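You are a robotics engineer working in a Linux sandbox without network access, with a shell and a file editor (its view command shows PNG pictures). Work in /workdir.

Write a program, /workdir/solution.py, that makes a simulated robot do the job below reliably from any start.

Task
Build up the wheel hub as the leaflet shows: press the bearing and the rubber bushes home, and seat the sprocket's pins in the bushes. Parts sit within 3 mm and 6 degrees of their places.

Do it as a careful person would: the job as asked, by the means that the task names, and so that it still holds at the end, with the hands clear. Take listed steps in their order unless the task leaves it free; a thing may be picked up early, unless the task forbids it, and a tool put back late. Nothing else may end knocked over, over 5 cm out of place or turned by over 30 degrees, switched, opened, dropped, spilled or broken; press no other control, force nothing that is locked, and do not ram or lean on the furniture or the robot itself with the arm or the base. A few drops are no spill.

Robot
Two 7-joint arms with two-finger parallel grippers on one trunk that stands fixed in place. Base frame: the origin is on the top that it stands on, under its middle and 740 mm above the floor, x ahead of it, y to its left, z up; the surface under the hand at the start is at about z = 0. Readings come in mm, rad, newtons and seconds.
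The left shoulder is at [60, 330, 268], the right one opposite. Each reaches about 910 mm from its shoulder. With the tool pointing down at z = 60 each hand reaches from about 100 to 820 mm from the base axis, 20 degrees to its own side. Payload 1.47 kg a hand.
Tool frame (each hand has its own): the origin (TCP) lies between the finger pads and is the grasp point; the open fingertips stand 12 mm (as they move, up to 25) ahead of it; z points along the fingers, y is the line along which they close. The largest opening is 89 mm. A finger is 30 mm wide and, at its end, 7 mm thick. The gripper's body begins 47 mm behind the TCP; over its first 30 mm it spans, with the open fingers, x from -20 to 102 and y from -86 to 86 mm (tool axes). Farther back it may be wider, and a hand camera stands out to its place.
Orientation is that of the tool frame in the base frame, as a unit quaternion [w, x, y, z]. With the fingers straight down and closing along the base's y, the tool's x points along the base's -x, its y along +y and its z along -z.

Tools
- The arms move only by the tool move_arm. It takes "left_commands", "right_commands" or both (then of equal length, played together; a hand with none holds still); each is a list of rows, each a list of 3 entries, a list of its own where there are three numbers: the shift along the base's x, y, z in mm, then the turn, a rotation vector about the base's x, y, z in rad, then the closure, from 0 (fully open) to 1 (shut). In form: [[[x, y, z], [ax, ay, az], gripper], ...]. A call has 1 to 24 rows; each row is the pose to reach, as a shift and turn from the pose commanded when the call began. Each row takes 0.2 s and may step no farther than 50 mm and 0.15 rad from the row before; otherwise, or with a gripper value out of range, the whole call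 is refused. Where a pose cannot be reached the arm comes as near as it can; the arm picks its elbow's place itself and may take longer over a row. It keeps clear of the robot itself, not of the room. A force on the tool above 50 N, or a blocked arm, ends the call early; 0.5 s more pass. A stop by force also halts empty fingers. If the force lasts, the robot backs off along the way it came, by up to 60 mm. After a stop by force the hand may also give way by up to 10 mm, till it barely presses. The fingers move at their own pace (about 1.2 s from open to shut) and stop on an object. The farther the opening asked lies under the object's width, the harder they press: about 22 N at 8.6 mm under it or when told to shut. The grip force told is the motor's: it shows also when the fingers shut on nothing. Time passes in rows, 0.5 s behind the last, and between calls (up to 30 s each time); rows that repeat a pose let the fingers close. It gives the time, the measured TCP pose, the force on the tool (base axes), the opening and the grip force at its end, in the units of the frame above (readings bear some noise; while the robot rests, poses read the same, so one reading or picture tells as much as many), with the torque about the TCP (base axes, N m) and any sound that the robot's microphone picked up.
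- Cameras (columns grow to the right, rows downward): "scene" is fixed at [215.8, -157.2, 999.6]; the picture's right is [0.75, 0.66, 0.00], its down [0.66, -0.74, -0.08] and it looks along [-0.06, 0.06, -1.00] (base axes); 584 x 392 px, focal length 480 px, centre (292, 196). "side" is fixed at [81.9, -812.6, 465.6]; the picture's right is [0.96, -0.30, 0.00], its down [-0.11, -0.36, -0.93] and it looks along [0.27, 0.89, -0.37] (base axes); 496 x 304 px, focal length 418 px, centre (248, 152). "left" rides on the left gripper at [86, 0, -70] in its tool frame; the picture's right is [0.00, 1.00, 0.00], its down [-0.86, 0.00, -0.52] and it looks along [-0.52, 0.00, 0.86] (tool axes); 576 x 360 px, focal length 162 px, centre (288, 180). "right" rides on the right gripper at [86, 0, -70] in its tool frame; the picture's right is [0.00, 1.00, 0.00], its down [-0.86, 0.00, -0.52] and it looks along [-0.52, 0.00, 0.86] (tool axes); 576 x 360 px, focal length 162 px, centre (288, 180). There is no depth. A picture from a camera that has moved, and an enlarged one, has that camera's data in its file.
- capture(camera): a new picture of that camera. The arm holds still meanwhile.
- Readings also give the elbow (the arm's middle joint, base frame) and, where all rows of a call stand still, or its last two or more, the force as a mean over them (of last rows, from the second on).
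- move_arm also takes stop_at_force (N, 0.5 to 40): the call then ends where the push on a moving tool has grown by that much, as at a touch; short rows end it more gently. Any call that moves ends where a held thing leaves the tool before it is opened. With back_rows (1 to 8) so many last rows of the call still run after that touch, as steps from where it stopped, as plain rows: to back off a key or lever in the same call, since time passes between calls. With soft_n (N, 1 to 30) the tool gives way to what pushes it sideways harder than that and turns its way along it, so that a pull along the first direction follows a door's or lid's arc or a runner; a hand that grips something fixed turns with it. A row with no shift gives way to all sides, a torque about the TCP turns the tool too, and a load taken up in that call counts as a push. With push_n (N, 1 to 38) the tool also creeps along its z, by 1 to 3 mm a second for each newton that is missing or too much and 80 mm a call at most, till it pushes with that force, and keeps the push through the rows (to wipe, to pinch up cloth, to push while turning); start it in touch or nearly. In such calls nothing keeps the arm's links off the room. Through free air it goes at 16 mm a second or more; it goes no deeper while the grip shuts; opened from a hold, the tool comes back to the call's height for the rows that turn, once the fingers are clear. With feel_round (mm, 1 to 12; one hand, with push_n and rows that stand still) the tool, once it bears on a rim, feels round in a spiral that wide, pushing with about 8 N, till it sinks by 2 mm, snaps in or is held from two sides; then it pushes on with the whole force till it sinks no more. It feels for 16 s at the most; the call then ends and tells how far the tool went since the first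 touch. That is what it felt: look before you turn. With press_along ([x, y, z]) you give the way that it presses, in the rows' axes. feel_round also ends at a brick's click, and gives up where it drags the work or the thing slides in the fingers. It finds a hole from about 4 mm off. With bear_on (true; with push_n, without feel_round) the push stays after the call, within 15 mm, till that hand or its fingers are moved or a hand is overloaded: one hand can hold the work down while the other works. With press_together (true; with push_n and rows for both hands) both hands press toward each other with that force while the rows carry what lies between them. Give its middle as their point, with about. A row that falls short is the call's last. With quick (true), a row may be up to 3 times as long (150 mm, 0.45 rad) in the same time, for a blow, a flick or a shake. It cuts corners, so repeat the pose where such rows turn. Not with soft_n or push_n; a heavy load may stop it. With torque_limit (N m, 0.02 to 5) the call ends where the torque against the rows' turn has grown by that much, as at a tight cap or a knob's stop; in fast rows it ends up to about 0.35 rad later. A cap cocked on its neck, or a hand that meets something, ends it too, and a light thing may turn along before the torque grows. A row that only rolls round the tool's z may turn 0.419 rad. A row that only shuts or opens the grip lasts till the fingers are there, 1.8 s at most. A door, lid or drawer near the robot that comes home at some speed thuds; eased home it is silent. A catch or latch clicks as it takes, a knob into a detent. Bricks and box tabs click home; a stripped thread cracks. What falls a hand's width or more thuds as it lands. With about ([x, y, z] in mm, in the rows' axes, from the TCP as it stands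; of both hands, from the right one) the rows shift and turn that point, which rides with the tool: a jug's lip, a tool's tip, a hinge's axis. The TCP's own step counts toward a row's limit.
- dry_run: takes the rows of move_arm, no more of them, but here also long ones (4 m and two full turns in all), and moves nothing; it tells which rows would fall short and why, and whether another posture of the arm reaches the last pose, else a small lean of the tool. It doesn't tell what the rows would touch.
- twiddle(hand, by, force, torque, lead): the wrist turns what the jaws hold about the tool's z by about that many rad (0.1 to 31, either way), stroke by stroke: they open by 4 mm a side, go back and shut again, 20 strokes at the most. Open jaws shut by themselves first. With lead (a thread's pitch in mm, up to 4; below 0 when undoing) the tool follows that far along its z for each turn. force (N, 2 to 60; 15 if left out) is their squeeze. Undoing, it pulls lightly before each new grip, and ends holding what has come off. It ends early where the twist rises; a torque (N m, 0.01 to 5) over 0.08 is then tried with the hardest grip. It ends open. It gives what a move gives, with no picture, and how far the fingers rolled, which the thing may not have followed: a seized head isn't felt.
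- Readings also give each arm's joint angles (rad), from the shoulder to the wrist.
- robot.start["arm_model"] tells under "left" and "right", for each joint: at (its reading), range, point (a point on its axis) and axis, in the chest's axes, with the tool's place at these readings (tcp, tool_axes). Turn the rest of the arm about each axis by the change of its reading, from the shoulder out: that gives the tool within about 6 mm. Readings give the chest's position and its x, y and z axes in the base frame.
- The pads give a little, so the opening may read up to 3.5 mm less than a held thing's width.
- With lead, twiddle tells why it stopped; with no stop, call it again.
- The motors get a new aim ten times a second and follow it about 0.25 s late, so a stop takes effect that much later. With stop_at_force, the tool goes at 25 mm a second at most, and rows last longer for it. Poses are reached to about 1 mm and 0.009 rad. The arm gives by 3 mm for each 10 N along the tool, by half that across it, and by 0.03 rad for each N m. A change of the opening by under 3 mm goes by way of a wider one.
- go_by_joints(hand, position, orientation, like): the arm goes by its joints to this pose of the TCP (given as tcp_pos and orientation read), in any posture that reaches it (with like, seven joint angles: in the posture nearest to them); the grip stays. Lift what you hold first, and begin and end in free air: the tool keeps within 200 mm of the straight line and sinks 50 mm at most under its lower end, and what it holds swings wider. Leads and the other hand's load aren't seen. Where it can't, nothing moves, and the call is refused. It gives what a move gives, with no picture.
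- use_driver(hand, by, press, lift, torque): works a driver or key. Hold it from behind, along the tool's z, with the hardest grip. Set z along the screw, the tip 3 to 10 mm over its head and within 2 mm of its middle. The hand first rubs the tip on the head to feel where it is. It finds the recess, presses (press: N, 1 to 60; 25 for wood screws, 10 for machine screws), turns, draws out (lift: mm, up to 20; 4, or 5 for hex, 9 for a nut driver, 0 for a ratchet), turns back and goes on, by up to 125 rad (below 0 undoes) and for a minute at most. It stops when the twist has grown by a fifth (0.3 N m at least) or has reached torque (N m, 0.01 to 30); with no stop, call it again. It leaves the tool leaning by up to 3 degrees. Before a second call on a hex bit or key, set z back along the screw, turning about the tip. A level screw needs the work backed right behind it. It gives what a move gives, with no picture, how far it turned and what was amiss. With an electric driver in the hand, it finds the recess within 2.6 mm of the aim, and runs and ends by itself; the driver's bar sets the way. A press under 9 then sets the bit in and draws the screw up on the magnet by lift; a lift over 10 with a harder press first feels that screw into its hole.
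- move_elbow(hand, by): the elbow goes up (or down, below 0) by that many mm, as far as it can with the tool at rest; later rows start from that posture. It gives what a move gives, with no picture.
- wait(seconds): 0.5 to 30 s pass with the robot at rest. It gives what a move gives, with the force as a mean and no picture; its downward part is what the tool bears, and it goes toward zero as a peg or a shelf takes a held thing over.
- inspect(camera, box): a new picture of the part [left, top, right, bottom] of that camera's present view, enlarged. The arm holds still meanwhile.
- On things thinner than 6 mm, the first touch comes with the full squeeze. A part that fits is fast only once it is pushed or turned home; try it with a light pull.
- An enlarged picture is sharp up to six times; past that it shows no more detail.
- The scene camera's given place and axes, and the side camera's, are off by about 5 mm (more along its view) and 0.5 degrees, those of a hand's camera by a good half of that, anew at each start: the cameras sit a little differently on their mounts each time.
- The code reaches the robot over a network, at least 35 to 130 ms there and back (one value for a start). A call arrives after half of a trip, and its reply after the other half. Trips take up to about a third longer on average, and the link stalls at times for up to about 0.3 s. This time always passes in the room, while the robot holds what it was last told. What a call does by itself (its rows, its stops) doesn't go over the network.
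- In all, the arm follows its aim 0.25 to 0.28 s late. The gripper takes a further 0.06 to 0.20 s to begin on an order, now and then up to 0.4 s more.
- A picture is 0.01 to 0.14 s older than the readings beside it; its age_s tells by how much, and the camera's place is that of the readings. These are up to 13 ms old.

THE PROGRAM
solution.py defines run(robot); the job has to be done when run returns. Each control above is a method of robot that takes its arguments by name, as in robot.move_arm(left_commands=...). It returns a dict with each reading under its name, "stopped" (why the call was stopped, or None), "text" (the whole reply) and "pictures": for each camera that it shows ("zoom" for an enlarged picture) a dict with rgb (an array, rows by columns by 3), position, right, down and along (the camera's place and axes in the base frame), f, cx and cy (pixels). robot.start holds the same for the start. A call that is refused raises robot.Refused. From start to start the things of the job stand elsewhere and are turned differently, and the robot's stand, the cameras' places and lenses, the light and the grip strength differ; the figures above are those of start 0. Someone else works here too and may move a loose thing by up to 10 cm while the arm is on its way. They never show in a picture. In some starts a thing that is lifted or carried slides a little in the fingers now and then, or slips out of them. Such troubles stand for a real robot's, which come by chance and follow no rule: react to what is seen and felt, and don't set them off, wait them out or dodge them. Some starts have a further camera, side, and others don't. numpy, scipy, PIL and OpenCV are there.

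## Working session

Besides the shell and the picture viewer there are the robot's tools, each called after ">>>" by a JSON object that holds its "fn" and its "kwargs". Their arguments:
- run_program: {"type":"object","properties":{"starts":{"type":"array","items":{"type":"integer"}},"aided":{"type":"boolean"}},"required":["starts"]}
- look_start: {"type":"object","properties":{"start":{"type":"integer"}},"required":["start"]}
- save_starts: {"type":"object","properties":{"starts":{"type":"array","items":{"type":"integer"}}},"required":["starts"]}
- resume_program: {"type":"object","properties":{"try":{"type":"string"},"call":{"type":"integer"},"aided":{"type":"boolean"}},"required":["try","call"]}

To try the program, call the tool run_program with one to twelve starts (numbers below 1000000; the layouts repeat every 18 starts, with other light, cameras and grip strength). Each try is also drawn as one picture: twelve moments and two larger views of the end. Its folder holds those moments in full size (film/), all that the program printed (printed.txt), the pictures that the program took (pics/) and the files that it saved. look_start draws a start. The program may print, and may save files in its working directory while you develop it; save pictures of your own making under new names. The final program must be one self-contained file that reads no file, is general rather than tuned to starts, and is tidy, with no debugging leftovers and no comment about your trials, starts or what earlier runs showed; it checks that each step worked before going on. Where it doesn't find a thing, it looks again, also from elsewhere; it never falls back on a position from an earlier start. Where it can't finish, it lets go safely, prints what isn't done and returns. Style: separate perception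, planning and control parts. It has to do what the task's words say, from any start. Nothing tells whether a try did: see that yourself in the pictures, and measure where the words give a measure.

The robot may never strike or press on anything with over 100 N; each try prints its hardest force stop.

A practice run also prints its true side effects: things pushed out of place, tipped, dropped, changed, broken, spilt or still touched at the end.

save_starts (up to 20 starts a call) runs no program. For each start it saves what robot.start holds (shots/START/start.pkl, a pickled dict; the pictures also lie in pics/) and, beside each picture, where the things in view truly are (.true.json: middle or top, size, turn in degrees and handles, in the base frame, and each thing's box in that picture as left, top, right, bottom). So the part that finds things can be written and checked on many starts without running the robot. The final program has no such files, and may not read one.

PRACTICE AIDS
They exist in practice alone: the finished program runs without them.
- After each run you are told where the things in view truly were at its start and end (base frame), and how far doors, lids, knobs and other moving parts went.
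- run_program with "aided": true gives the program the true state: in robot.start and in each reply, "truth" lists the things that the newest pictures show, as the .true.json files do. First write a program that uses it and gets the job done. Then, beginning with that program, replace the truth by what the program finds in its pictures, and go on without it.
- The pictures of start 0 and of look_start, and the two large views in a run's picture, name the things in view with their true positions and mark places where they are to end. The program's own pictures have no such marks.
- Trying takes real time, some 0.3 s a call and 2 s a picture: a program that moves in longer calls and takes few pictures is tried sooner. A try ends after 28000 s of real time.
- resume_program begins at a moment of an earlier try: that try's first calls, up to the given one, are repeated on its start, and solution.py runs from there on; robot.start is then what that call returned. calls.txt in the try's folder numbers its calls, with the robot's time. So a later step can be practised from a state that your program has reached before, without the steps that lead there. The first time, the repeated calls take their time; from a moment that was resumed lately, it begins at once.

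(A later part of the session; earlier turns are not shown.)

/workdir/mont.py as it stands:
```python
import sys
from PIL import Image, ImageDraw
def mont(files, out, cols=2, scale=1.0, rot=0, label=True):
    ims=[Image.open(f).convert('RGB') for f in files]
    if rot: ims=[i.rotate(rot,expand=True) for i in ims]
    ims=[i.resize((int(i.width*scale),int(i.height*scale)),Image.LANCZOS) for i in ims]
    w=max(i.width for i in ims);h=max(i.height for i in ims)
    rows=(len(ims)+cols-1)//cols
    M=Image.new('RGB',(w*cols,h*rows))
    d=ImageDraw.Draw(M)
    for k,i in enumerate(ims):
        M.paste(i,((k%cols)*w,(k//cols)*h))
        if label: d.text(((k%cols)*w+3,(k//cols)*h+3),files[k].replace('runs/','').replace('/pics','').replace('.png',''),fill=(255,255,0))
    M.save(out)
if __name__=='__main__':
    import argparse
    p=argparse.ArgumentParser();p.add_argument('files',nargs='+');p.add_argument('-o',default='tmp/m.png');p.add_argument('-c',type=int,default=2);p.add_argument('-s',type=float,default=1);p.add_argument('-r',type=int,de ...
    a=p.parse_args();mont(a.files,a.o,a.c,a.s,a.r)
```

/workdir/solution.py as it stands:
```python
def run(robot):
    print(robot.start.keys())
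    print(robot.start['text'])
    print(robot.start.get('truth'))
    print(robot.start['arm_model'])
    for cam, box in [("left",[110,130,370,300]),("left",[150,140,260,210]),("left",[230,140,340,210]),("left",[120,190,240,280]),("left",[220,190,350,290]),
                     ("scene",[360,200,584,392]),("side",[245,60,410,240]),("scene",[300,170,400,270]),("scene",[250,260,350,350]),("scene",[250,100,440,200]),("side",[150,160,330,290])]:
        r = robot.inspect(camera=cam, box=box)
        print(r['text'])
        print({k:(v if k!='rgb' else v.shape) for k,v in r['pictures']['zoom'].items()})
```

View /workdir/tmp/a.png

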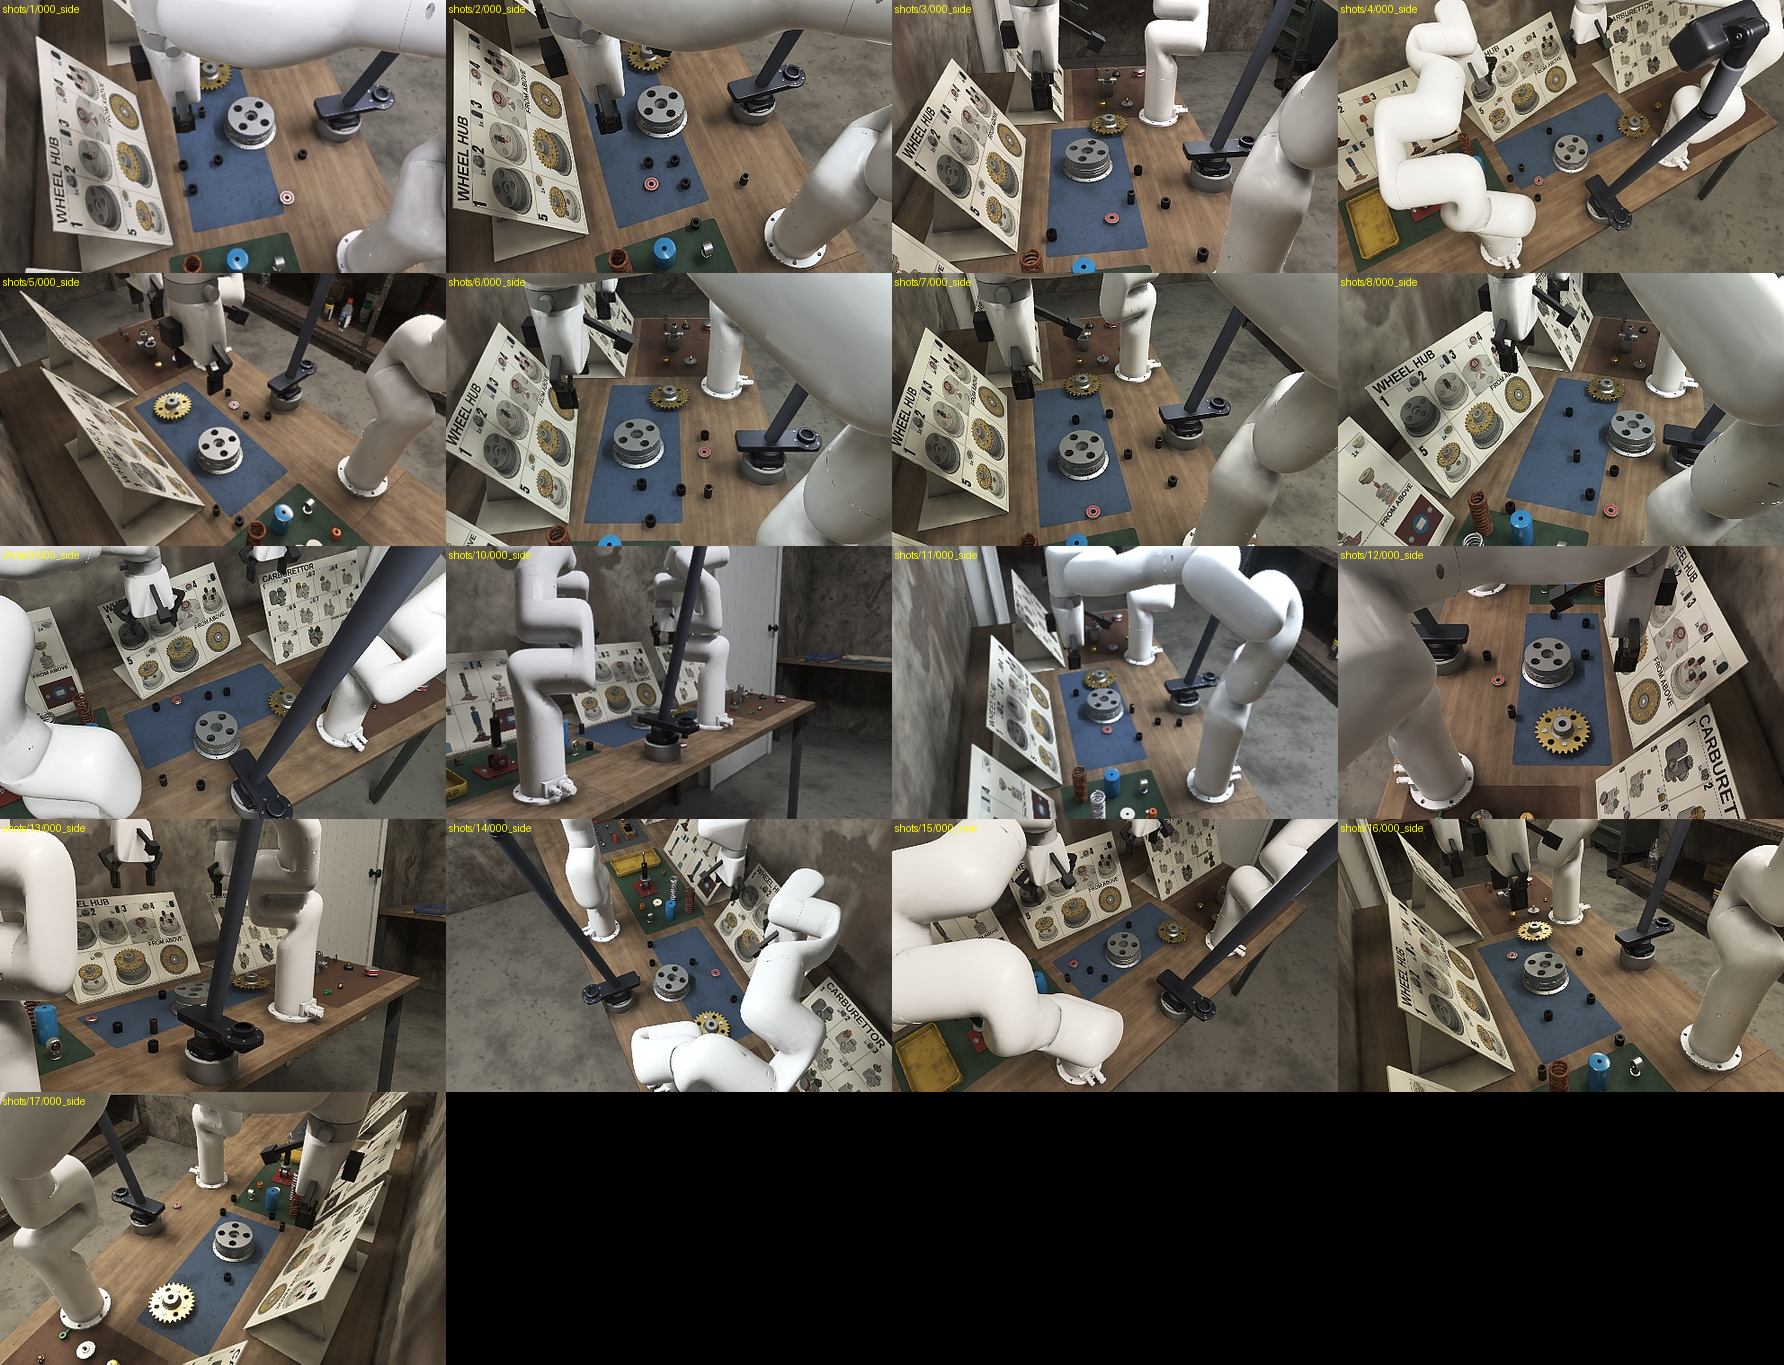

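View /workdir/tmp/b.png

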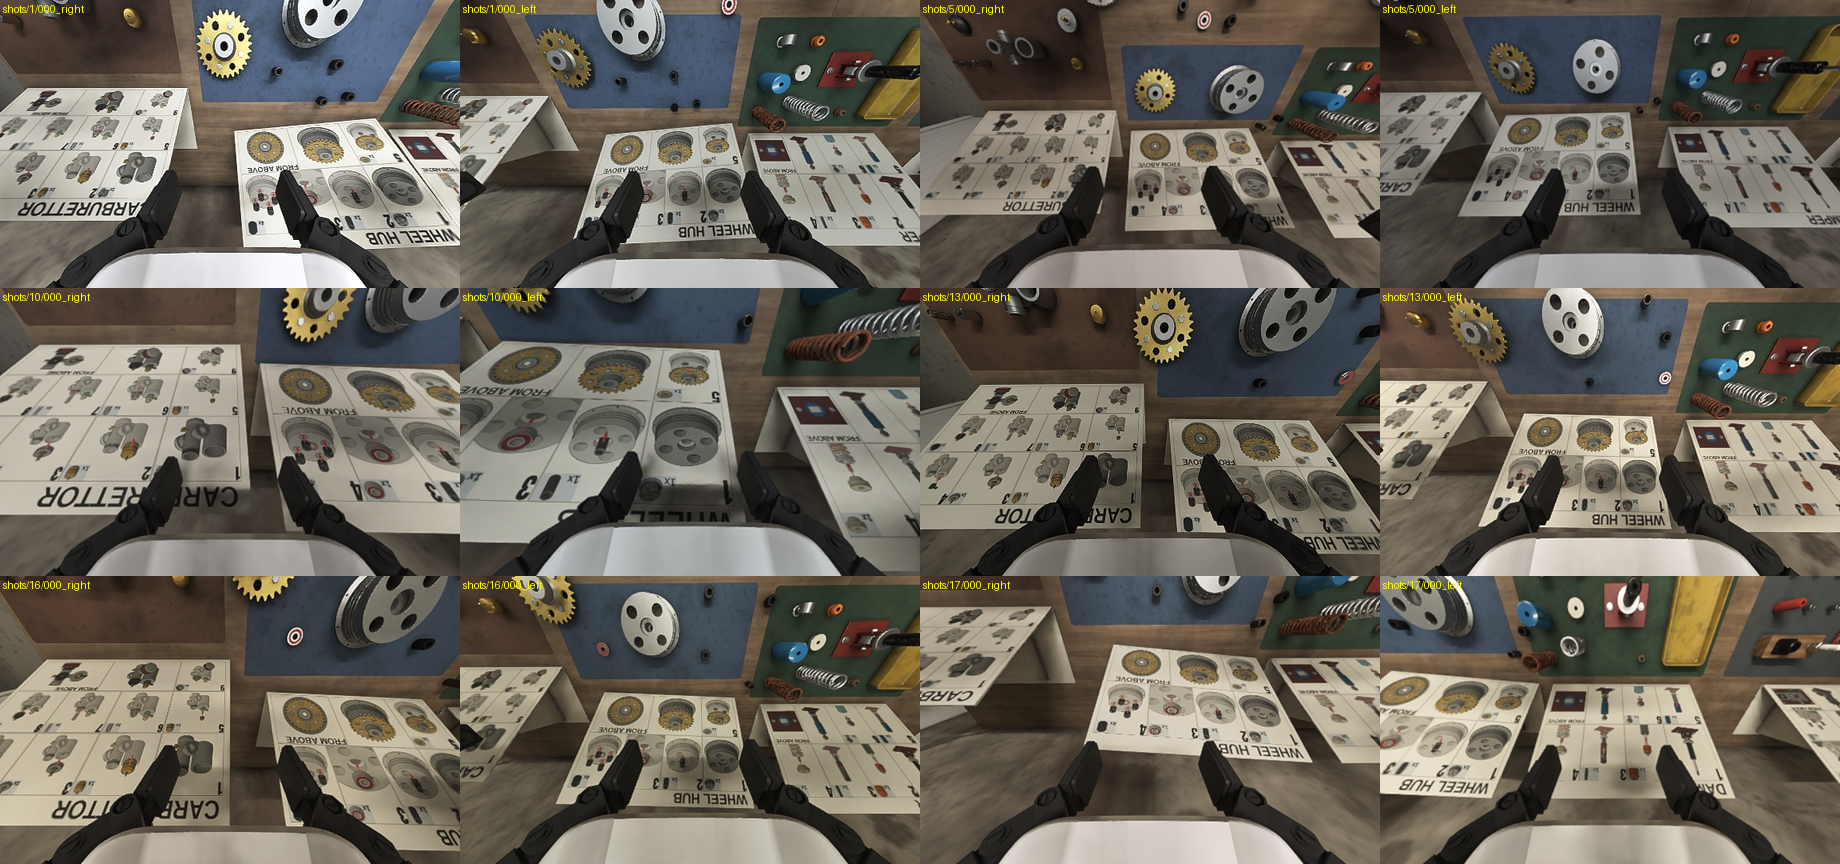

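View /workdir/runs/002_start0/film.png

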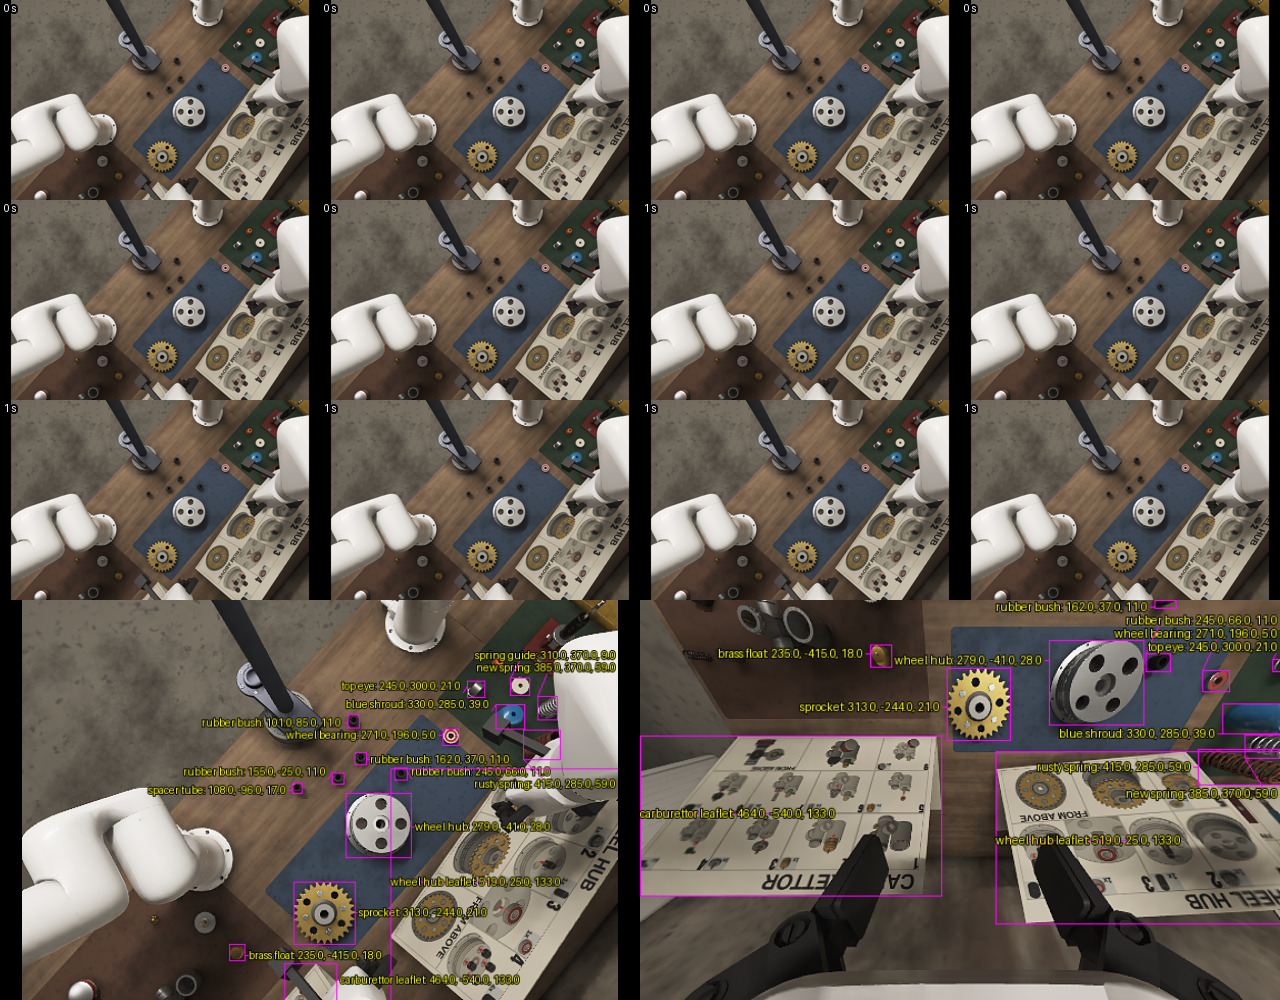

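```bash
cd /workdir; mkdir -p dev; cat > dev/xlib.py <<'EOF'
import numpy as np, pickle
from scipy.spatial.transform import Rotation as Rot
np.set_printoptions(precision=2, suppress=True, linewidth=200)
def down(psi, tilt=0.0):
    """tool pointing down, tool x heading psi (deg); tilt (deg) about tool y"""
    c,s=np.cos(np.radians(psi)),np.sin(np.radians(psi))
    R=np.array([[c,s,0],[s,-c,0],[0,0,-1.]])
    return R@Rot.from_euler('y',tilt,degrees=True).as_matrix()
class X:
    def __init__(s,robot):
        s.r=robot; s.last=robot.start; s.g={'left':0.,'right':0.}; s.log=[]
    def pose(s,h):
        q=s.last[h+'_orientation']
        return np.array(s.last[h+'_tcp_pos'],float),Rot.from_quat([q[1],q[2],q[3],q[0]]).as_matrix()
    def upd(s,r):
        if 'left_tcp_pos' in r: s.last=r
        return r
    def rows(s,h,p,R=None,step=40,turn=0.14,g=None,spin=0):
        p0,R0=s.pose(h)
        d=np.array(p,float)-p0
        w=np.zeros(3) if R is None else Rot.from_matrix(R@R0.T).as_rotvec()
        if spin and np.sign(w[2])!=spin and np.linalg.norm(w)>0.01: w=w*(1-2*np.pi/np.linalg.norm(w))
        n=int(max(1,np.ceil(np.linalg.norm(d)/step),np.ceil(np.linalg.norm(w)/turn)))
        return d,w,n
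    def move(s,h,p,R=None,step=40,g=None,spin=0,hold=0,**kw):
        if g is not None: s.g[h]=g
        d,w,n=s.rows(h,p,R,step,spin=spin)
        while n>0:
            m=min(n,24-hold)
            rows=[[list(d*(i+1)/n),list(w*(i+1)/n),s.g[h]] for i in range(m)]
            rows+=[rows[-1]]*hold
            r=s.upd(s.r.move_arm(**{h+'_commands':rows},**kw))
            if r['stopped']: print('STOP',r['stopped']); break
            d=d*(1-m/n); w=w*(1-m/n); n-=m
        return r
    def fine(s,h,p,R=None,**kw):
        r=s.move(h,p,R,**kw)
        for i in range(2):
            if np.linalg.norm(s.pose(h)[0]-p)>0.25: r=s.move(h,p,R,hold=1)
        return r
    def grip(s,h,g):
        s.g[h]=g
        return s.upd(s.r.move_arm(**{h+'_commands':[[[0,0,0],[0,0,0],g]]*2}))
    def show(s,h,tag=''):
        p,R=s.pose(h); L=s.last
        print(tag,h,'t',L['t'],'p',p,'tilt',np.degrees(R[:2,2]),'psi %.1f'%np.degrees(np.arctan2(R[1,0],R[0,0])),'F',L[h+'_contact_force'],'T',L[h+'_ft_torque'],'gap',L[h+'_finger_gap'],L[h+'_grasp_force'])
    def cam(s,name):
        if name in('left','right'):
            p,R=s.pose(name)
            return dict(position=p+R@[86,0,-70],right=R@[0,1,0],down=R@[-.856,0,-.517],along=R@[-.517,0,.856],f=161.9,cx=288,cy=180,size=(576,360))
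        c=dict(s.r.start['pictures'][name]); c['size']=c['rgb'].shape[1::-1]; return c
    def look(s,name,P,rad,tag=''):
        c=s.cam(name); v=np.array(P)-c['position']; z=v@c['along']
        u=c['cx']+c['f']*(v@c['right'])/z; w=c['cy']+c['f']*(v@c['down'])/z; r=c['f']*rad/z
        W,H=c['size']; ru=r*W/H
        box=[int(max(0,u-ru)),int(max(0,w-r)),int(min(W,u+ru)),int(min(H,w+r))]
        o=s.r.inspect(camera=name,box=box)
        s.log.append(dict(tag=tag,name=name,pic=o['pictures']['zoom'],pose=s.pose(name) if name in('left','right') else None,truth=o.get('truth'),gap=s.last.get(name+'_finger_gap')))
        return o
    def snap(s,name,tag=''):
        o=s.r.capture(camera=name)
        s.log.append(dict(tag=tag,name=name,pic=o['pictures'][name],pose=s.pose(name) if name in('left','right') else None,truth=o.get('truth'),gap=s.last.get(name+'_finger_gap')))
        return o
    def save(s): pickle.dump(s.log,open('log.pkl','wb'))
def thing(tr,name,near=None):
    c=[t for t in tr if t['name']==name]
    if near is not None: c.sort(key=lambda t:np.linalg.norm(np.array(t['centre'][:2])-near[:2]))
    return np.array(c[0]['centre']) if c else None
EOF
cat > dev/e1.py <<'EOF'
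def run(robot):
    x=X(robot); tr=robot.start['truth']
    hub=thing(tr,'wheel hub'); top=np.array([hub[0],hub[1],56])
    r=x.move('right',[350,-400,340])
    print(r['text']); print(list(r.keys()), list(r.get('pictures',{})))
    h='left'
    for psi,z in [(180,130),(270,130),(0,130),(60,130),(0,200),(270,90),(180,90)]:
        R=down(psi)
        r=x.move(h,[hub[0],hub[1],z],R); x.show(h,'at'); print(x.last['left_joint angles'])
        o=x.look(h,top,60,'hub')
    print(o.keys())
    print(robot.dry_run(left_commands=[[[-200,60,-60],[0,0,0],0]]))
    x.move(h,[hub[0],hub[1],200],down(180))
    for g in (0,0.3,0.5,0.7,1.0):
        x.grip(h,g); x.show(h,'grip %.1f'%g)
        x.snap(h,'grip')
        x.look('side',x.pose(h)[0]+[0,0,70],130,'grip')
    x.move(h,[hub[0],hub[1],200],down(270))
    for g in (1.0,0.5,0):
        x.grip(h,g)
        x.look('side',x.pose(h)[0]+[0,0,70],130,'grip')
    x.save()
EOF
cat dev/xlib.py dev/e1.py > solution.py
```

```text
(no output)
```

>>> {"fn": "run_program", "kwargs": {"starts": [0], "aided": true}}

```text
start 0: the program ran to its end; ended at 36 s after 39 calls; force stops 0; side effects: none; picture: runs/003_start0/film.png
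truly, at the start (base frame, mm): wheel hub middle [279.0, -41.0, 28.0], turned 176.0 degrees; spacer tube middle [108.0, -96.0, 17.0], turned -124.0 degrees; sprocket middle [313.0, -244.0, 21.0], turned 10.0 degrees; wheel bearing middle [271.0, 196.0, 5.0], turned 150.0 degrees; rubber bush middle [245.0, 66.0, 11.0], turned 102.0 degrees; rubber bush middle [162.0, 37.0, 11.0], turned 110.0 degrees; rubber bush middle [155.0, -25.0, 11.0], turned 102.0 degrees; rubber bush middle [101.0, 85.0, 11.0], turned -36.0 degrees; wheel hub leaflet middle [519.0, 25.0, 133.0], turned -84.0 degrees; rusty spring middle [415.0, 285.0, 59.0], turned -90.0 degrees; blue shroud middle [330.0, 285.0, 39.0], turned -90.0 degrees; new spring middle [385.0, 370.0, 59.0], turned -90.0 degrees; carburettor leaflet middle [464.0, -540.0, 133.0], turned -90.0 degrees; top eye middle [245.0, 300.0, 21.0], turned -90.0 degrees; brass float middle [235.0, -415.0, 18.0], turned -90.0 degrees; spring guide middle [310.0, 370.0, 9.0], turned -90.0 degrees
truly, at the end (base frame, mm): wheel hub middle [279.0, -41.0, 28.0], turned 176.0 degrees; spacer tube middle [108.0, -96.0, 17.0], turned -124.0 degrees; sprocket middle [313.0, -244.0, 21.0], turned 10.0 degrees; wheel bearing middle [271.0, 196.0, 5.0], turned 150.0 degrees; rubber bush middle [245.0, 66.0, 11.0], turned 102.0 degrees; rubber bush middle [162.0, 37.0, 11.0], turned 110.0 degrees; rubber bush middle [155.0, -25.0, 11.0], turned 102.0 degrees; rubber bush middle [101.0, 85.0, 11.0], turned -36.0 degrees; wheel hub leaflet middle [519.0, 25.0, 133.0], turned -84.0 degrees; carburettor leaflet middle [464.0, -540.0, 133.0], turned -90.0 degrees; brass float middle [235.0, -415.0, 18.0], turned -90.0 degrees; blue shroud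 middle [330.0, 285.0, 39.0], turned -90.0 degrees; carburettor body middle [209.0, -540.0, 38.0], turned -90.0 degrees; rusty spring middle [415.0, 285.0, 59.0], turned -90.0 degrees; float chamber lid middle [150.0, -415.0, 17.0], turned -90.0 degrees; top eye middle [245.0, 300.0, 21.0], turned -90.0 degrees
10.0, 'tilt': 0, 'foot_top_z': [0.0, 42.0]}, {'name': 'wheel bearing', 'centre': [271.0, 196.0, 5.0], 'size': [32.0, 32.0, 10.0], 'yaw': 150.0, 'tilt': 0, 'foot_top_z': [0.0, 10.0]}, {'name': 'rubber bush', 'centre': [245.0, 66.0, 11.0], 'size': [22.0, 22.0, 22.0], 'yaw': 102.0, 'tilt': 0, 'foot_top_z': [0.0, 22.0]}, {'name': 'rubber bush', 'centre': [162.0, 37.0, 11.0], 'size': [22.0, 22.0, 22.0], 'yaw': 110.0, 'tilt': 0, 'foot_top_z': [0.0, 22.0]}, {'name': 'rubber bush', 'centre': [155.0, -25.0, 11.0], 'size': [22.0, 22.0, 22.0], 'yaw': 102.0, 'tilt': 0, 'foot_top_z': [0.0, 22.0]}, {'name': 'rubber bush', 'centre': [101.0, 85.0, 11.0], 'size': [22.0, 22.0, 22.0], 'yaw': -36.0, 'tilt': 0, 'foot_top_z': [0.0, 22.0]}, {'name': 'wheel hub leaflet', 'centre': [519.0, 25.0, 133.0], 'size': [420.0, 193.0, 265.0], 'yaw': -84.0, 'tilt': 0, 'foot_top_z': [0.0, 265.0]}, {'name': 'carburettor leaflet', 'centre': [464.0, -540.0, 133.0], 'size': [420.0, 193.0, 265.0], 'yaw': -90.0, 'tilt': 0, 'foot_top_z': [0.0, 265.0]}, {'name': 'blue shroud', 'centre': [330.0, 285.0, 39.0], 'size': [44.0, 44.0, 78.0], 'yaw': -90.0, 'tilt': 0, 'foot_top_z': [0.0, 78.0]}, {'name': 'brass float', 'centre': [235.0, -415.0, 18.0], 'size': [28.0, 28.0, 36.0], 'yaw': -90.0, 'tilt': 0, 'foot_top_z': [0.0, 37.0]}, {'name': 'top eye', 'centre': [245.0, 300.0, 21.0], 'size': [27.0, 23.0, 42.0], 'yaw': -90.0, 'tilt': 0, 'foot_top_z': [0.0, 42.0]}, {'name': 'rusty spring', 'centre': [415.0, 285.0, 59.0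], 'size': [36.0, 34.0, 118.0], 'yaw': -90.0, 'tilt': 0, 'foot_top_z': [0.0, 118.0]}, {'name': 'carburettor body', 'centre': [209.0, -540.0, 38.0], 'size': [90.0, 60.0, 76.0], 'yaw': -90.0, 'tilt': 0, 'foot_top_z': [0.0, 76.0]}, {'name': 'float chamber lid', 'centre': [150.0, -415.0, 17.0], 'size': [42.0, 42.0, 34.0], 'yaw': -90.0, 'tilt': 0, 'foot_top_z': [0.0, 34.0]}], 'pictures': {}}
grip 0.0 left t 22.4 p [280.1 -41.1 198.3] tilt [0.11 0.11] psi -179.8 F [0.1, 0.2, -0.2] T [0.03, 0.03, -0.01] gap 88.9 0.1
grip 0.3 left t 24.1 p [280.1 -41.1 198.2] tilt [-0.    0.11] psi -179.8 F [0.6, 0.6, -0.4] T [0.05, 0.0, -0.01] gap 62.4 0.1
grip 0.5 left t 25.6 p [280.1 -41.1 198.2] tilt [0. 0.] psi -179.8 F [0.1, -0.4, -0.7] T [0.01, 0.01, 0.03] gap 45.0 0.0
grip 0.7 left t 27.1 p [280.1 -41.1 198.2] tilt [0.11 0.  ] psi -179.8 F [0.5, -0.4, -0.4] T [0.01, -0.01, 0.01] gap 27.1 0.0
grip 1.0 left t 28.6 p [280.1 -41.1 198.1] tilt [0.11 0.  ] psi -179.8 F [0.5, -0.6, 0.2] T [0.01, 0.03, 0.01] gap 0.0 18.1
```

```bash
cd /workdir; d=$(ls -d runs/* | tail -1); ls $d $d/pics | head -80; cat $d/printed.txt; cat $d/calls.txt | head
```

```text
runs/003_start0:
calls.txt
film
film.png
log.pkl
pics
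printed.txt
solution.py

runs/003_start0/pics:
000_left.json
000_left.png
000_right.json
000_right.png
000_scene.json
000_scene.png
000_side.json
000_side.png
003_zoom.json
003_zoom.png
006_zoom.json
006_zoom.png
008_zoom.json
008_zoom.png
011_zoom.json
011_zoom.png
013_zoom.json
013_zoom.png
016_zoom.json
016_zoom.png
018_zoom.json
018_zoom.png
023_left.json
023_left.png
024_zoom.json
024_zoom.png
026_left.json
026_left.png
027_zoom.json
027_zoom.png
029_left.json
029_left.png
030_zoom.json
030_zoom.png
032_left.json
032_left.png
033_zoom.json
033_zoom.png
036_left.json
036_left.png
037_zoom.json
037_zoom.png
040_zoom.json
040_zoom.png
043_zoom.json
043_zoom.png
045_zoom.json
045_zoom.png
t: 1.5
left_tcp_pos: [378.0, 102.1, 317.2]
left_orientation: [0.0, 0.0, 1.0, 0.0]
left_contact_force: [0.0, -0.3, 0.6]
left_ft_torque: [0.0, 0.0, -0.02]
left_finger_gap: 88.9
left_grasp_force: 0.1
left_joint angles: [0.864, -0.305, -0.208, 2.089, -0.065, 1.353, -2.461]
left_elbow: [41.8, 369.5, 562.0]
right_tcp_pos: [350.4, -399.1, 339.8]
right_orientation: [0.0, 0.0, 1.0, 0.001]
right_contact_force: [-0.2, 0.0, 0.8]
right_ft_torque: [-0.01, 0.0, 0.02]
right_finger_gap: 88.7
right_grasp_force: 0.1
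right_joint angles: [1.091, -1.045, -0.724, 2.208, -0.628, 1.794, -2.63]
right_elbow: [-18.6, -554.4, 448.5]
right joints allow a turn about the tool's z of: [6.283, -1.222]
chest position: [-0.0, 0.0, 268.1]
chest axes: [[1.0, -0.0001, 0.0], [0.0001, 1.0, 0.0], [0.0, 0.0, 1.0]]
['stopped', 'text', 't', 'left_tcp_pos', 'left_orientation', 'left_contact_force', 'left_ft_torque', 'left_finger_gap', 'left_grasp_force', 'left_joint angles', 'left_elbow', 'right_tcp_pos', 'right_orientation', 'right_contact_force', 'right_ft_torque', 'right_finger_gap', 'right_grasp_force', 'right_joint angles', 'right_elbow', "right joints allow a turn about the tool's z of", 'chest position', 'chest axes', 'truth', 'pictures'] []
at left t 3.5 p [277.6 -40.8 129.4] tilt [-0.    0.23] psi -179.9 F [0.8, -0.7, 0.6] T [0.02, 0.01, 0.01] gap 88.9 0.1
[1.011, 0.01, 0.03, 2.335, -0.003, 0.799, -2.098]
at left t 6.5 p [280.6 -41.7 131.5] tilt [ 0.24 -0.08] psi -90.2 F [-0.1, 0.4, 0.2] T [0.01, 0.0, -0.03] gap 88.9 0.0
[0.983, 0.009, 0.054, 2.332, -0.005, 0.798, -0.534]
at left t 9.5 p [278.5 -40.5 129.5] tilt [ 0.11 -0.11] psi 0.2 F [0.8, 0.4, -0.2] T [0.02, 0.0, -0.02] gap 88.9 0.1
[0.96, 0.007, 0.079, 2.339, -0.002, 0.792, 1.042]
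at left t 11.7 p [279.  -41.  129.3] tilt [-0.14 -0.21] psi 60.1 F [-1.0, -0.5, 0.0] T [0.02, -0.01, -0.02] gap 88.9 0.0
[0.944, 0.01, 0.093, 2.335, 0.005, 0.794, 2.082]
at left t 14.1 p [279.6 -40.8 200.7] tilt [ 0. -0.] psi -0.3 F [0.4, 0.2, -0.7] T [0.02, 0.03, -0.03] gap 88.9 0.1
[0.944, -0.096, 0.089, 2.231, 0.01, 1.009, 1.023]
at left t 17.1 p [278.4 -41.3  89.8] tilt [0.16 0.  ] psi -90.0 F [0.4, 0.3, -0.1] T [-0.01, -0.01, -0.02] gap 88.9 0.1
[0.925, 0.093, 0.115, 2.372, -0.023, 0.674, -0.513]
at left t 20.2 p [279.3 -40.6  89.8] tilt [0.   0.11] psi 180.0 F [0.9, -0.3, 0.3] T [0.0, 0.04, 0.01] gap 88.9 0.1
[0.806, 0.096, 0.23, 2.37, -0.037, 0.679, -2.077]
dict_keys(['stopped', 'text', '2.46 times; it has an f, cx and cy of its own', 'truth', 'pictures'])
{'stopped': None, 'text': "left hand would fall short: row 1 (row 1: the arm would meet the robot's body; short by 45.0 mm and 0.0 rad; no clear posture reaches the last pose from here; it does with the tool turned by [-0.262, 0.0, 0.0] rad about the base axes)", 'left hand would fall short': "row 1 (row 1: the arm would meet the robot's body; short by 45.0 mm and 0.0 rad; no clear posture reaches the last pose from here; it does with the tool turned by [-0.262, 0.0, 0.0] rad about the base axes)", 'truth': [{'name': 'wheel hub', 'centre': [279.0, -41.0, 28.0], 'size': [132.0, 132.0, 56.0], 'yaw': 176.0, 'tilt': 0, 'foot_top_z': [0.0, 56.0]}, {'name': 'spacer tube', 'centre': [108.0, -96.0, 17.0], 'size': [18.0, 18.0, 34.0], 'yaw': -124.0, 'tilt': 0, 'foot_top_z': [0.0, 34.0]}, {'name': 'sprocket', 'centre': [313.0, -244.0, 21.0], 'size': [119.0, 119.0, 42.0], 'yaw': 10.0, 'tilt': 0, 'foot_top_z': [0.0, 42.0]}, {'name': 'wheel bearing', 'centre': [271.0, 196.0, 5.0], 'size': [32.0, 32.0, 10.0], 'yaw': 150.0, 'tilt':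 0, 'foot_top_z': [0.0, 10.0]}, {'name': 'rubber bush', 'centre': [245.0, 66.0, 11.0], 'size': [22.0, 22.0, 22.0], 'yaw': 102.0, 'tilt': 0, 'foot_top_z': [0.0, 22.0]}, {'name': 'rubber bush', 'centre': [162.0, 37.0, 11.0], 'size': [22.0, 22.0, 22.0], 'yaw': 110.0, 'tilt': 0, 'foot_top_z': [0.0, 22.0]}, {'name': 'rubber bush', 'centre': [155.0, -25.0, 11.0], 'size': [22.0, 22.0, 22.0], 'yaw': 102.0, 'tilt': 0, 'foot_top_z': [0.0, 22.0]}, {'name': 'rubber bush', 'centre': [101.0, 85.0, 11.0], 'size': [22.0, 22.0, 22.0], 'yaw': -36.0, 'tilt': 0, 'foot_top_z': [0.0, 22.0]}, {'name': 'wheel hub leaflet', 'centre': [519.0, 25.0, 133.0], 'size': [420.0, 193.0, 265.0], 'yaw': -84.0, 'tilt': 0, 'foot_top_z': [0.0, 265.0]}, {'name': 'carburettor leaflet', 'centre': [464.0, -540.0, 133.0], 'size': [420.0, 193.0, 265.0], 'yaw': -90.0, 'tilt': 0, 'foot_top_z': [0.0, 265.0]}, {'name': 'blue shroud', 'centre': [330.0, 285.0, 39.0], 'size': [44.0, 44.0, 78.0], 'yaw': -90.0, 'tilt': 0, 'foot_top_z': [0.0, 78.0]}, {'name': 'brass float', 'centre': [235.0, -415.0, 18.0], 'size': [28.0, 28.0, 36.0], 'yaw': -90.0, 'tilt': 0, 'foot_top_z': [0.0, 37.0]}, {'name': 'top eye', 'centre': [245.0, 300.0, 21.0], 'size': [27.0, 23.0, 42.0], 'yaw': -90.0, 'tilt': 0, 'foot_top_z': [0.0, 42.0]}, {'name': 'rusty spring', 'centre': [415.0, 285.0, 59.0], 'size': [36.0, 34.0, 118.0], 'yaw': -90.0, 'tilt': 0, 'foot_top_z': [0.0, 118.0]}, {'name': 'carburettor body', 'centre': [209.0, -540.0, 38.0], 'size': [90.0, 60.0, 76.0], 'yaw': -90.0, 'tilt': 0, 'foot_top_z': [0.0, 76.0]}, {'name': 'float chamber lid', 'centre': [150.0, -415.0, 17.0], 'size': [42.0, 42.0, 34.0], 'yaw': -90.0, 'tilt': 0, 'foot_top_z': [0.0, 34.0]}], 'pictures': {}}
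grip 0.0 left t 22.4 p [280.1 -41.1 198.3] tilt [0.11 0.11] psi -179.8 F [0.1, 0.2, -0.2] T [0.03, 0.03, -0.01] gap 88.9 0.1
grip 0.3 left t 24.1 p [280.1 -41.1 198.2] tilt [-0.    0.11] psi -179.8 F [0.6, 0.6, -0.4] T [0.05, 0.0, -0.01] gap 62.4 0.1
grip 0.5 left t 25.6 p [280.1 -41.1 198.2] tilt [0. 0.] psi -179.8 F [0.1, -0.4, -0.7] T [0.01, 0.01, 0.03] gap 45.0 0.0
grip 0.7 left t 27.1 p [280.1 -41.1 198.2] tilt [0.11 0.  ] psi -179.8 F [0.5, -0.4, -0.4] T [0.01, -0.01, 0.01] gap 27.1 0.0
grip 1.0 left t 28.6 p [280.1 -41.1 198.1] tilt [0.11 0.  ] psi -179.8 F [0.5, -0.6, 0.2] T [0.01, 0.03, 0.01] gap 0.0 18.1
1 1.5 s move_arm
2 3.5 s move_arm
3 3.5 s inspect
4 6.5 s move_arm
5 6.6 s inspect
6 9.5 s move_arm
7 9.6 s inspect
8 11.7 s move_arm
9 11.8 s inspect
10 14.1 s move_arm
```

```bash
cd /workdir; P=runs/003_start0/pics; python3 mont.py $P/0{03,06,08,11,16,18}_zoom.png -c 3 -o tmp/a.png; python3 mont.py $P/0{23,26,32,36}_left.png $P/0{24,27,33,37,40,43,45}_zoom.png -c 4 -s 0.8 -o tmp/b.png
```

```text
(no output)
```

View /workdir/tmp/a.png

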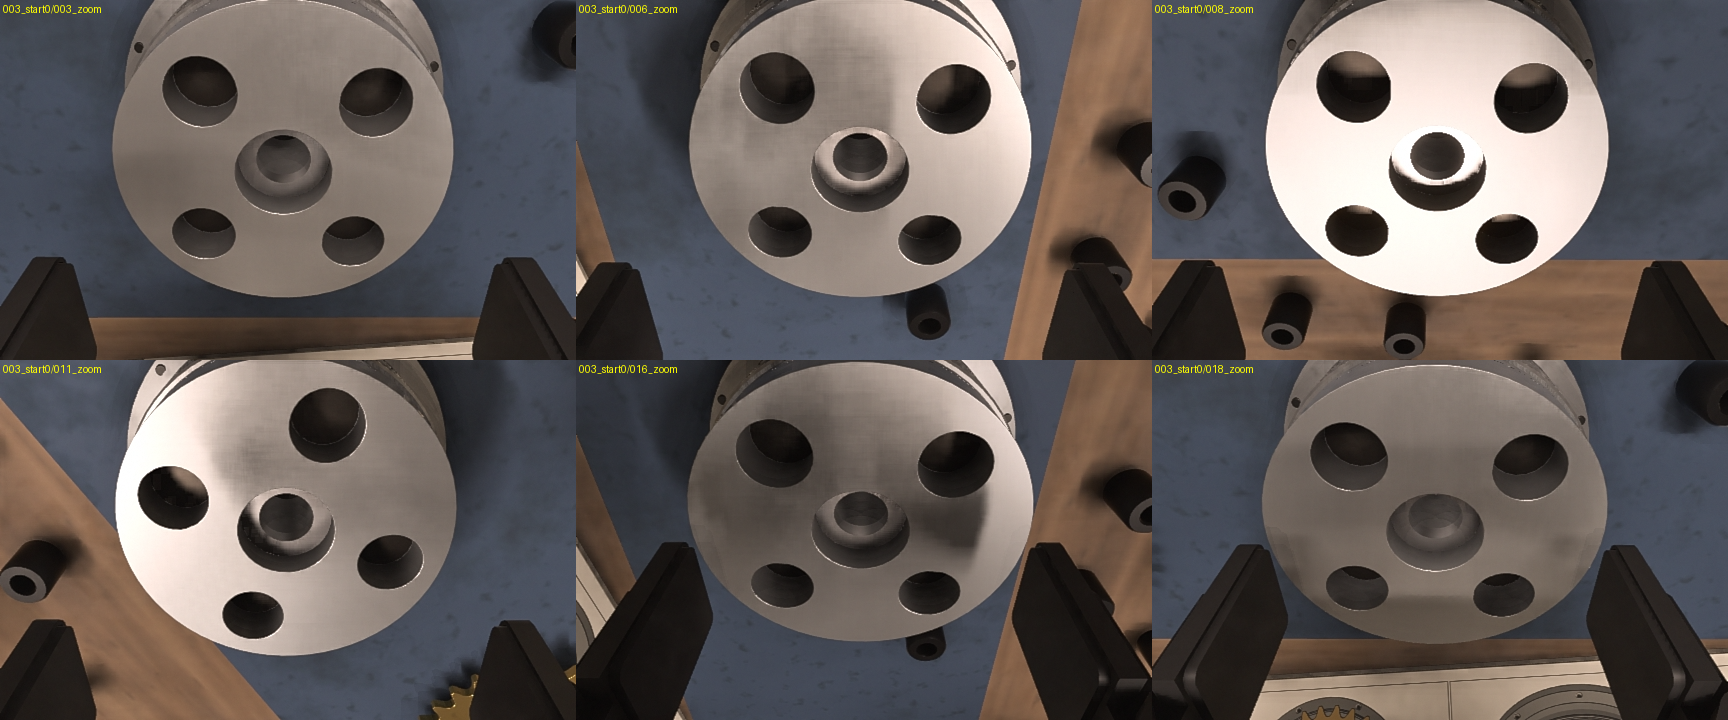

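View /workdir/tmp/b.png

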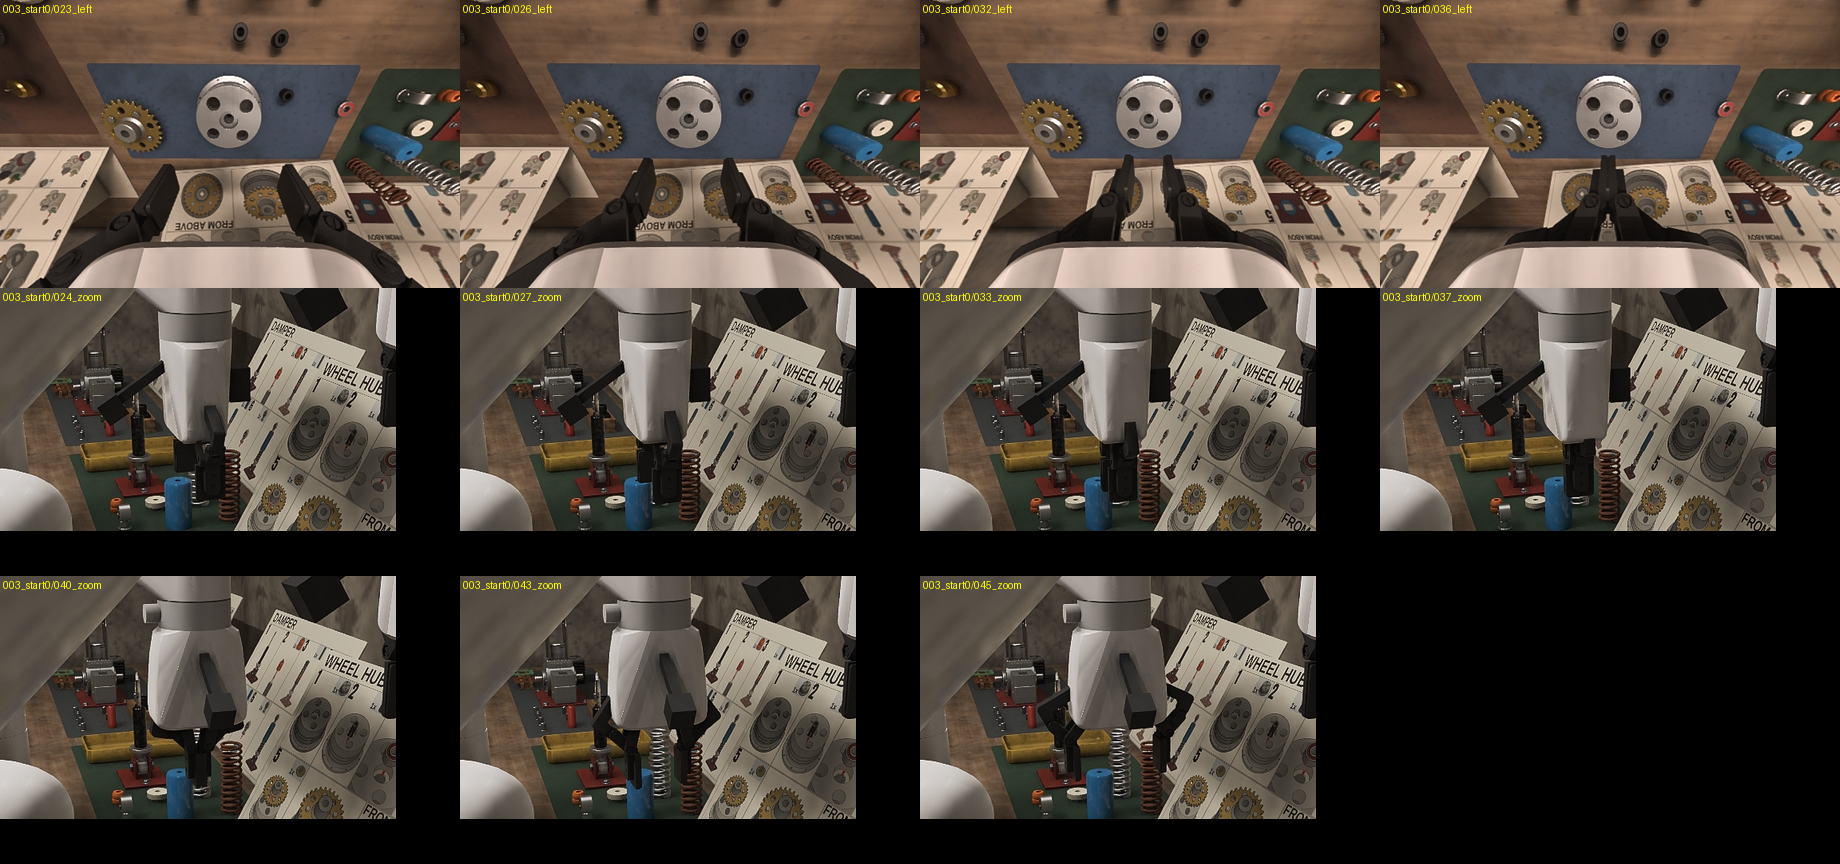

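```bash
cd /workdir; cat > dev/geo.py <<'EOF'
import numpy as np, cv2, pickle, sys
from scipy.spatial.transform import Rotation as Rot
from scipy.optimize import least_squares
from scipy import ndimage as ndi
np.set_printoptions(precision=3, suppress=True, linewidth=200)
def camRT(e,he=None):
    pic=e['pic']; C=np.array(pic['position']); M=np.array([pic['right'],pic['down'],pic['along']]).T
    if he is not None:
        C=C+M@he[:3]; M=M@Rot.from_rotvec(he[3:]).as_matrix()
    return C,M
def proj(e,P,he=None):
    C,M=camRT(e,he); v=(P-C)@M; p=e['pic']
    return np.stack([p['cx']+p['f']*v[...,0]/v[...,2]-.5,p['cy']+p['f']*v[...,1]/v[...,2]-.5],-1)
def circ(c,r,n):
    a=np.arange(n)*2*np.pi/n
    return np.array(c)+r*np.stack([np.cos(a),np.sin(a),0*a],1)
def edges(img,uv,nrm,w):
    s=np.arange(-w-2,w+2.01,.5)
    pts=uv[:,None]+s[None,:,None]*nrm[:,None]
    pr=np.stack([ndi.map_coordinates(img[...,k],[pts[...,1],pts[...,0]],order=1,mode='nearest') for k in range(3)],-1)
    g=np.linalg.norm(ndi.gaussian_filter1d(pr,1.5,axis=1,order=1),axis=-1)[:,3:-3]; s=s[3:-3]
    k=np.argmax(g[:,1:-1],1)+1; i=np.arange(len(k))
    a,b,c=g[i,k-1],g[i,k],g[i,k+1]
    off=s[k]+.5*np.clip((a-c)/(2*(a-2*b+c)-1e-9),-1,1)
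    H,W=img.shape[:2]
    ok=(uv[:,0]>3)&(uv[:,0]<W-4)&(uv[:,1]>3)&(uv[:,1]<H-4)&(b>1.0)
    return off,ok
def fit(log,model,x0,widths=(12,8,4,3,2),prior=None):
    x=np.array(x0,float)
    for w in widths:
        obs=[]
        for e in log:
            img=e['pic']['rgb'].astype(np.float32)
            cs,he=model(x); o=[]
            for P in cs:
                uv=proj(e,P,he); t=np.roll(uv,-1,0)-np.roll(uv,1,0); n=np.stack([t[:,1],-t[:,0]],1); n/=np.linalg.norm(n,axis=1)[:,None]
                off,ok=edges(img,uv,n,w); o.append((uv+off[:,None]*n,n,ok))
            obs.append([np.concatenate(k) for k in zip(*o)])
        def res(x,split=False):
            cs,he=model(x); P=np.concatenate(cs)
            r=[(((proj(e,P,he)-q)*n).sum(1))[ok] for e,(q,n,ok) in zip(log,obs)]
            if split: return r
            return np.concatenate(r+([prior(x)] if prior else []))
        s=least_squares(res,x,loss='cauchy',f_scale=max(.4,w/6),x_scale='jac'); x=s.x
    print('med resid',[round(float(np.median(np.abs(r))),2) for r in res(x,True)])
    return x,s
EOF
cat > tmp/f1.py <<'EOF'
import sys; sys.path.insert(0,'dev')
from geo import *
log=[e for e in pickle.load(open('runs/003_start0/log.pkl','rb')) if e['tag']=='hub']
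for e in log:
    p,R=e['pose']; C,M=camRT(e); print(R.T@(C-p), (R.T@M).T.ravel(), e['pic']['f'])
def model(x):
    c=x[:3]; cs=[circ(c,x[4],120),circ(c,x[7],48)]
    for k in range(4):
        a=x[3]+k*np.pi/2; cs.append(circ(c+x[5]*np.array([np.cos(a),np.sin(a),0]),x[6],40))
    return cs,x[8:14]
x,s=fit(log,model,[279,-41,56,np.radians(176+45),56,38,11,16,0,0,0,0,0,0],widths=(16,12,8,4,3,2))
print(x[:3],np.degrees(x[3]),x[4:8],x[8:11],np.degrees(x[11:]))
print(np.sqrt(np.diag(np.linalg.inv(s.jac.T@s.jac))))
he=x[8:]
for e in log:
    y,s=fit([e],lambda y:model(np.r_[y,x[4:]]),x[:4],widths=(3,2)); print(y-x[:4])
EOF
python3 tmp/f1.py
```

```text
[ 86.398   1.054 -70.297] [-0.003  1.     0.001 -0.857 -0.002 -0.516 -0.516 -0.003  0.857] 501.4
[ 85.3   -0.04 -70.28] [-0.002  1.    -0.    -0.857 -0.002 -0.516 -0.516 -0.001  0.857] 506.9
[ 86.544  -0.614 -70.029] [-0.004  1.    -0.001 -0.855 -0.004 -0.518 -0.518 -0.001  0.855] 501.4
[ 86.859  -0.08  -70.388] [-0.002  1.     0.001 -0.855 -0.002 -0.518 -0.518 -0.002  0.855] 498.7
[ 86.795  -1.021 -70.2  ] [-0.001  1.     0.001 -0.855 -0.    -0.519 -0.519 -0.001  0.855] 685.8
[ 85.6     0.201 -70.401] [-0.001  1.     0.    -0.856 -0.001 -0.516 -0.516 -0.001  0.856] 399.2
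[ 86.4     0.74  -70.099] [-0.     1.     0.001 -0.856  0.    -0.517 -0.517 -0.001  0.856] 398.6
med resid [0.18, 0.27, 0.36, 0.38, 0.22, 0.27, 0.17]
[279.108 -40.73   57.764] 221.98002934677513 [55.884 38.006 11.269 16.15 ] [-0.183  3.84  -0.071] [-0.058  0.66  -0.695]
[0.021 0.021 5.345 0.019 0.073 0.053 0.022 0.038 1.545 2.74  4.551 0.001 0.01  0.016]
med resid [0.14]
[-0.14  -0.042  0.071 -0.   ]
med resid [0.14]
[-0.125 -0.008 -0.085 -0.001]
med resid [0.14]
[ 0.151  0.089 -0.091 -0.   ]
med resid [0.15]
[ 0.116 -0.124  0.128 -0.   ]
med resid [0.12]
[0.003 0.068 0.159 0.001]
med resid [0.18]
[ 0.041  0.06   0.097 -0.   ]
med resid [0.15]
[ 0.095 -0.022 -0.123  0.001]
```

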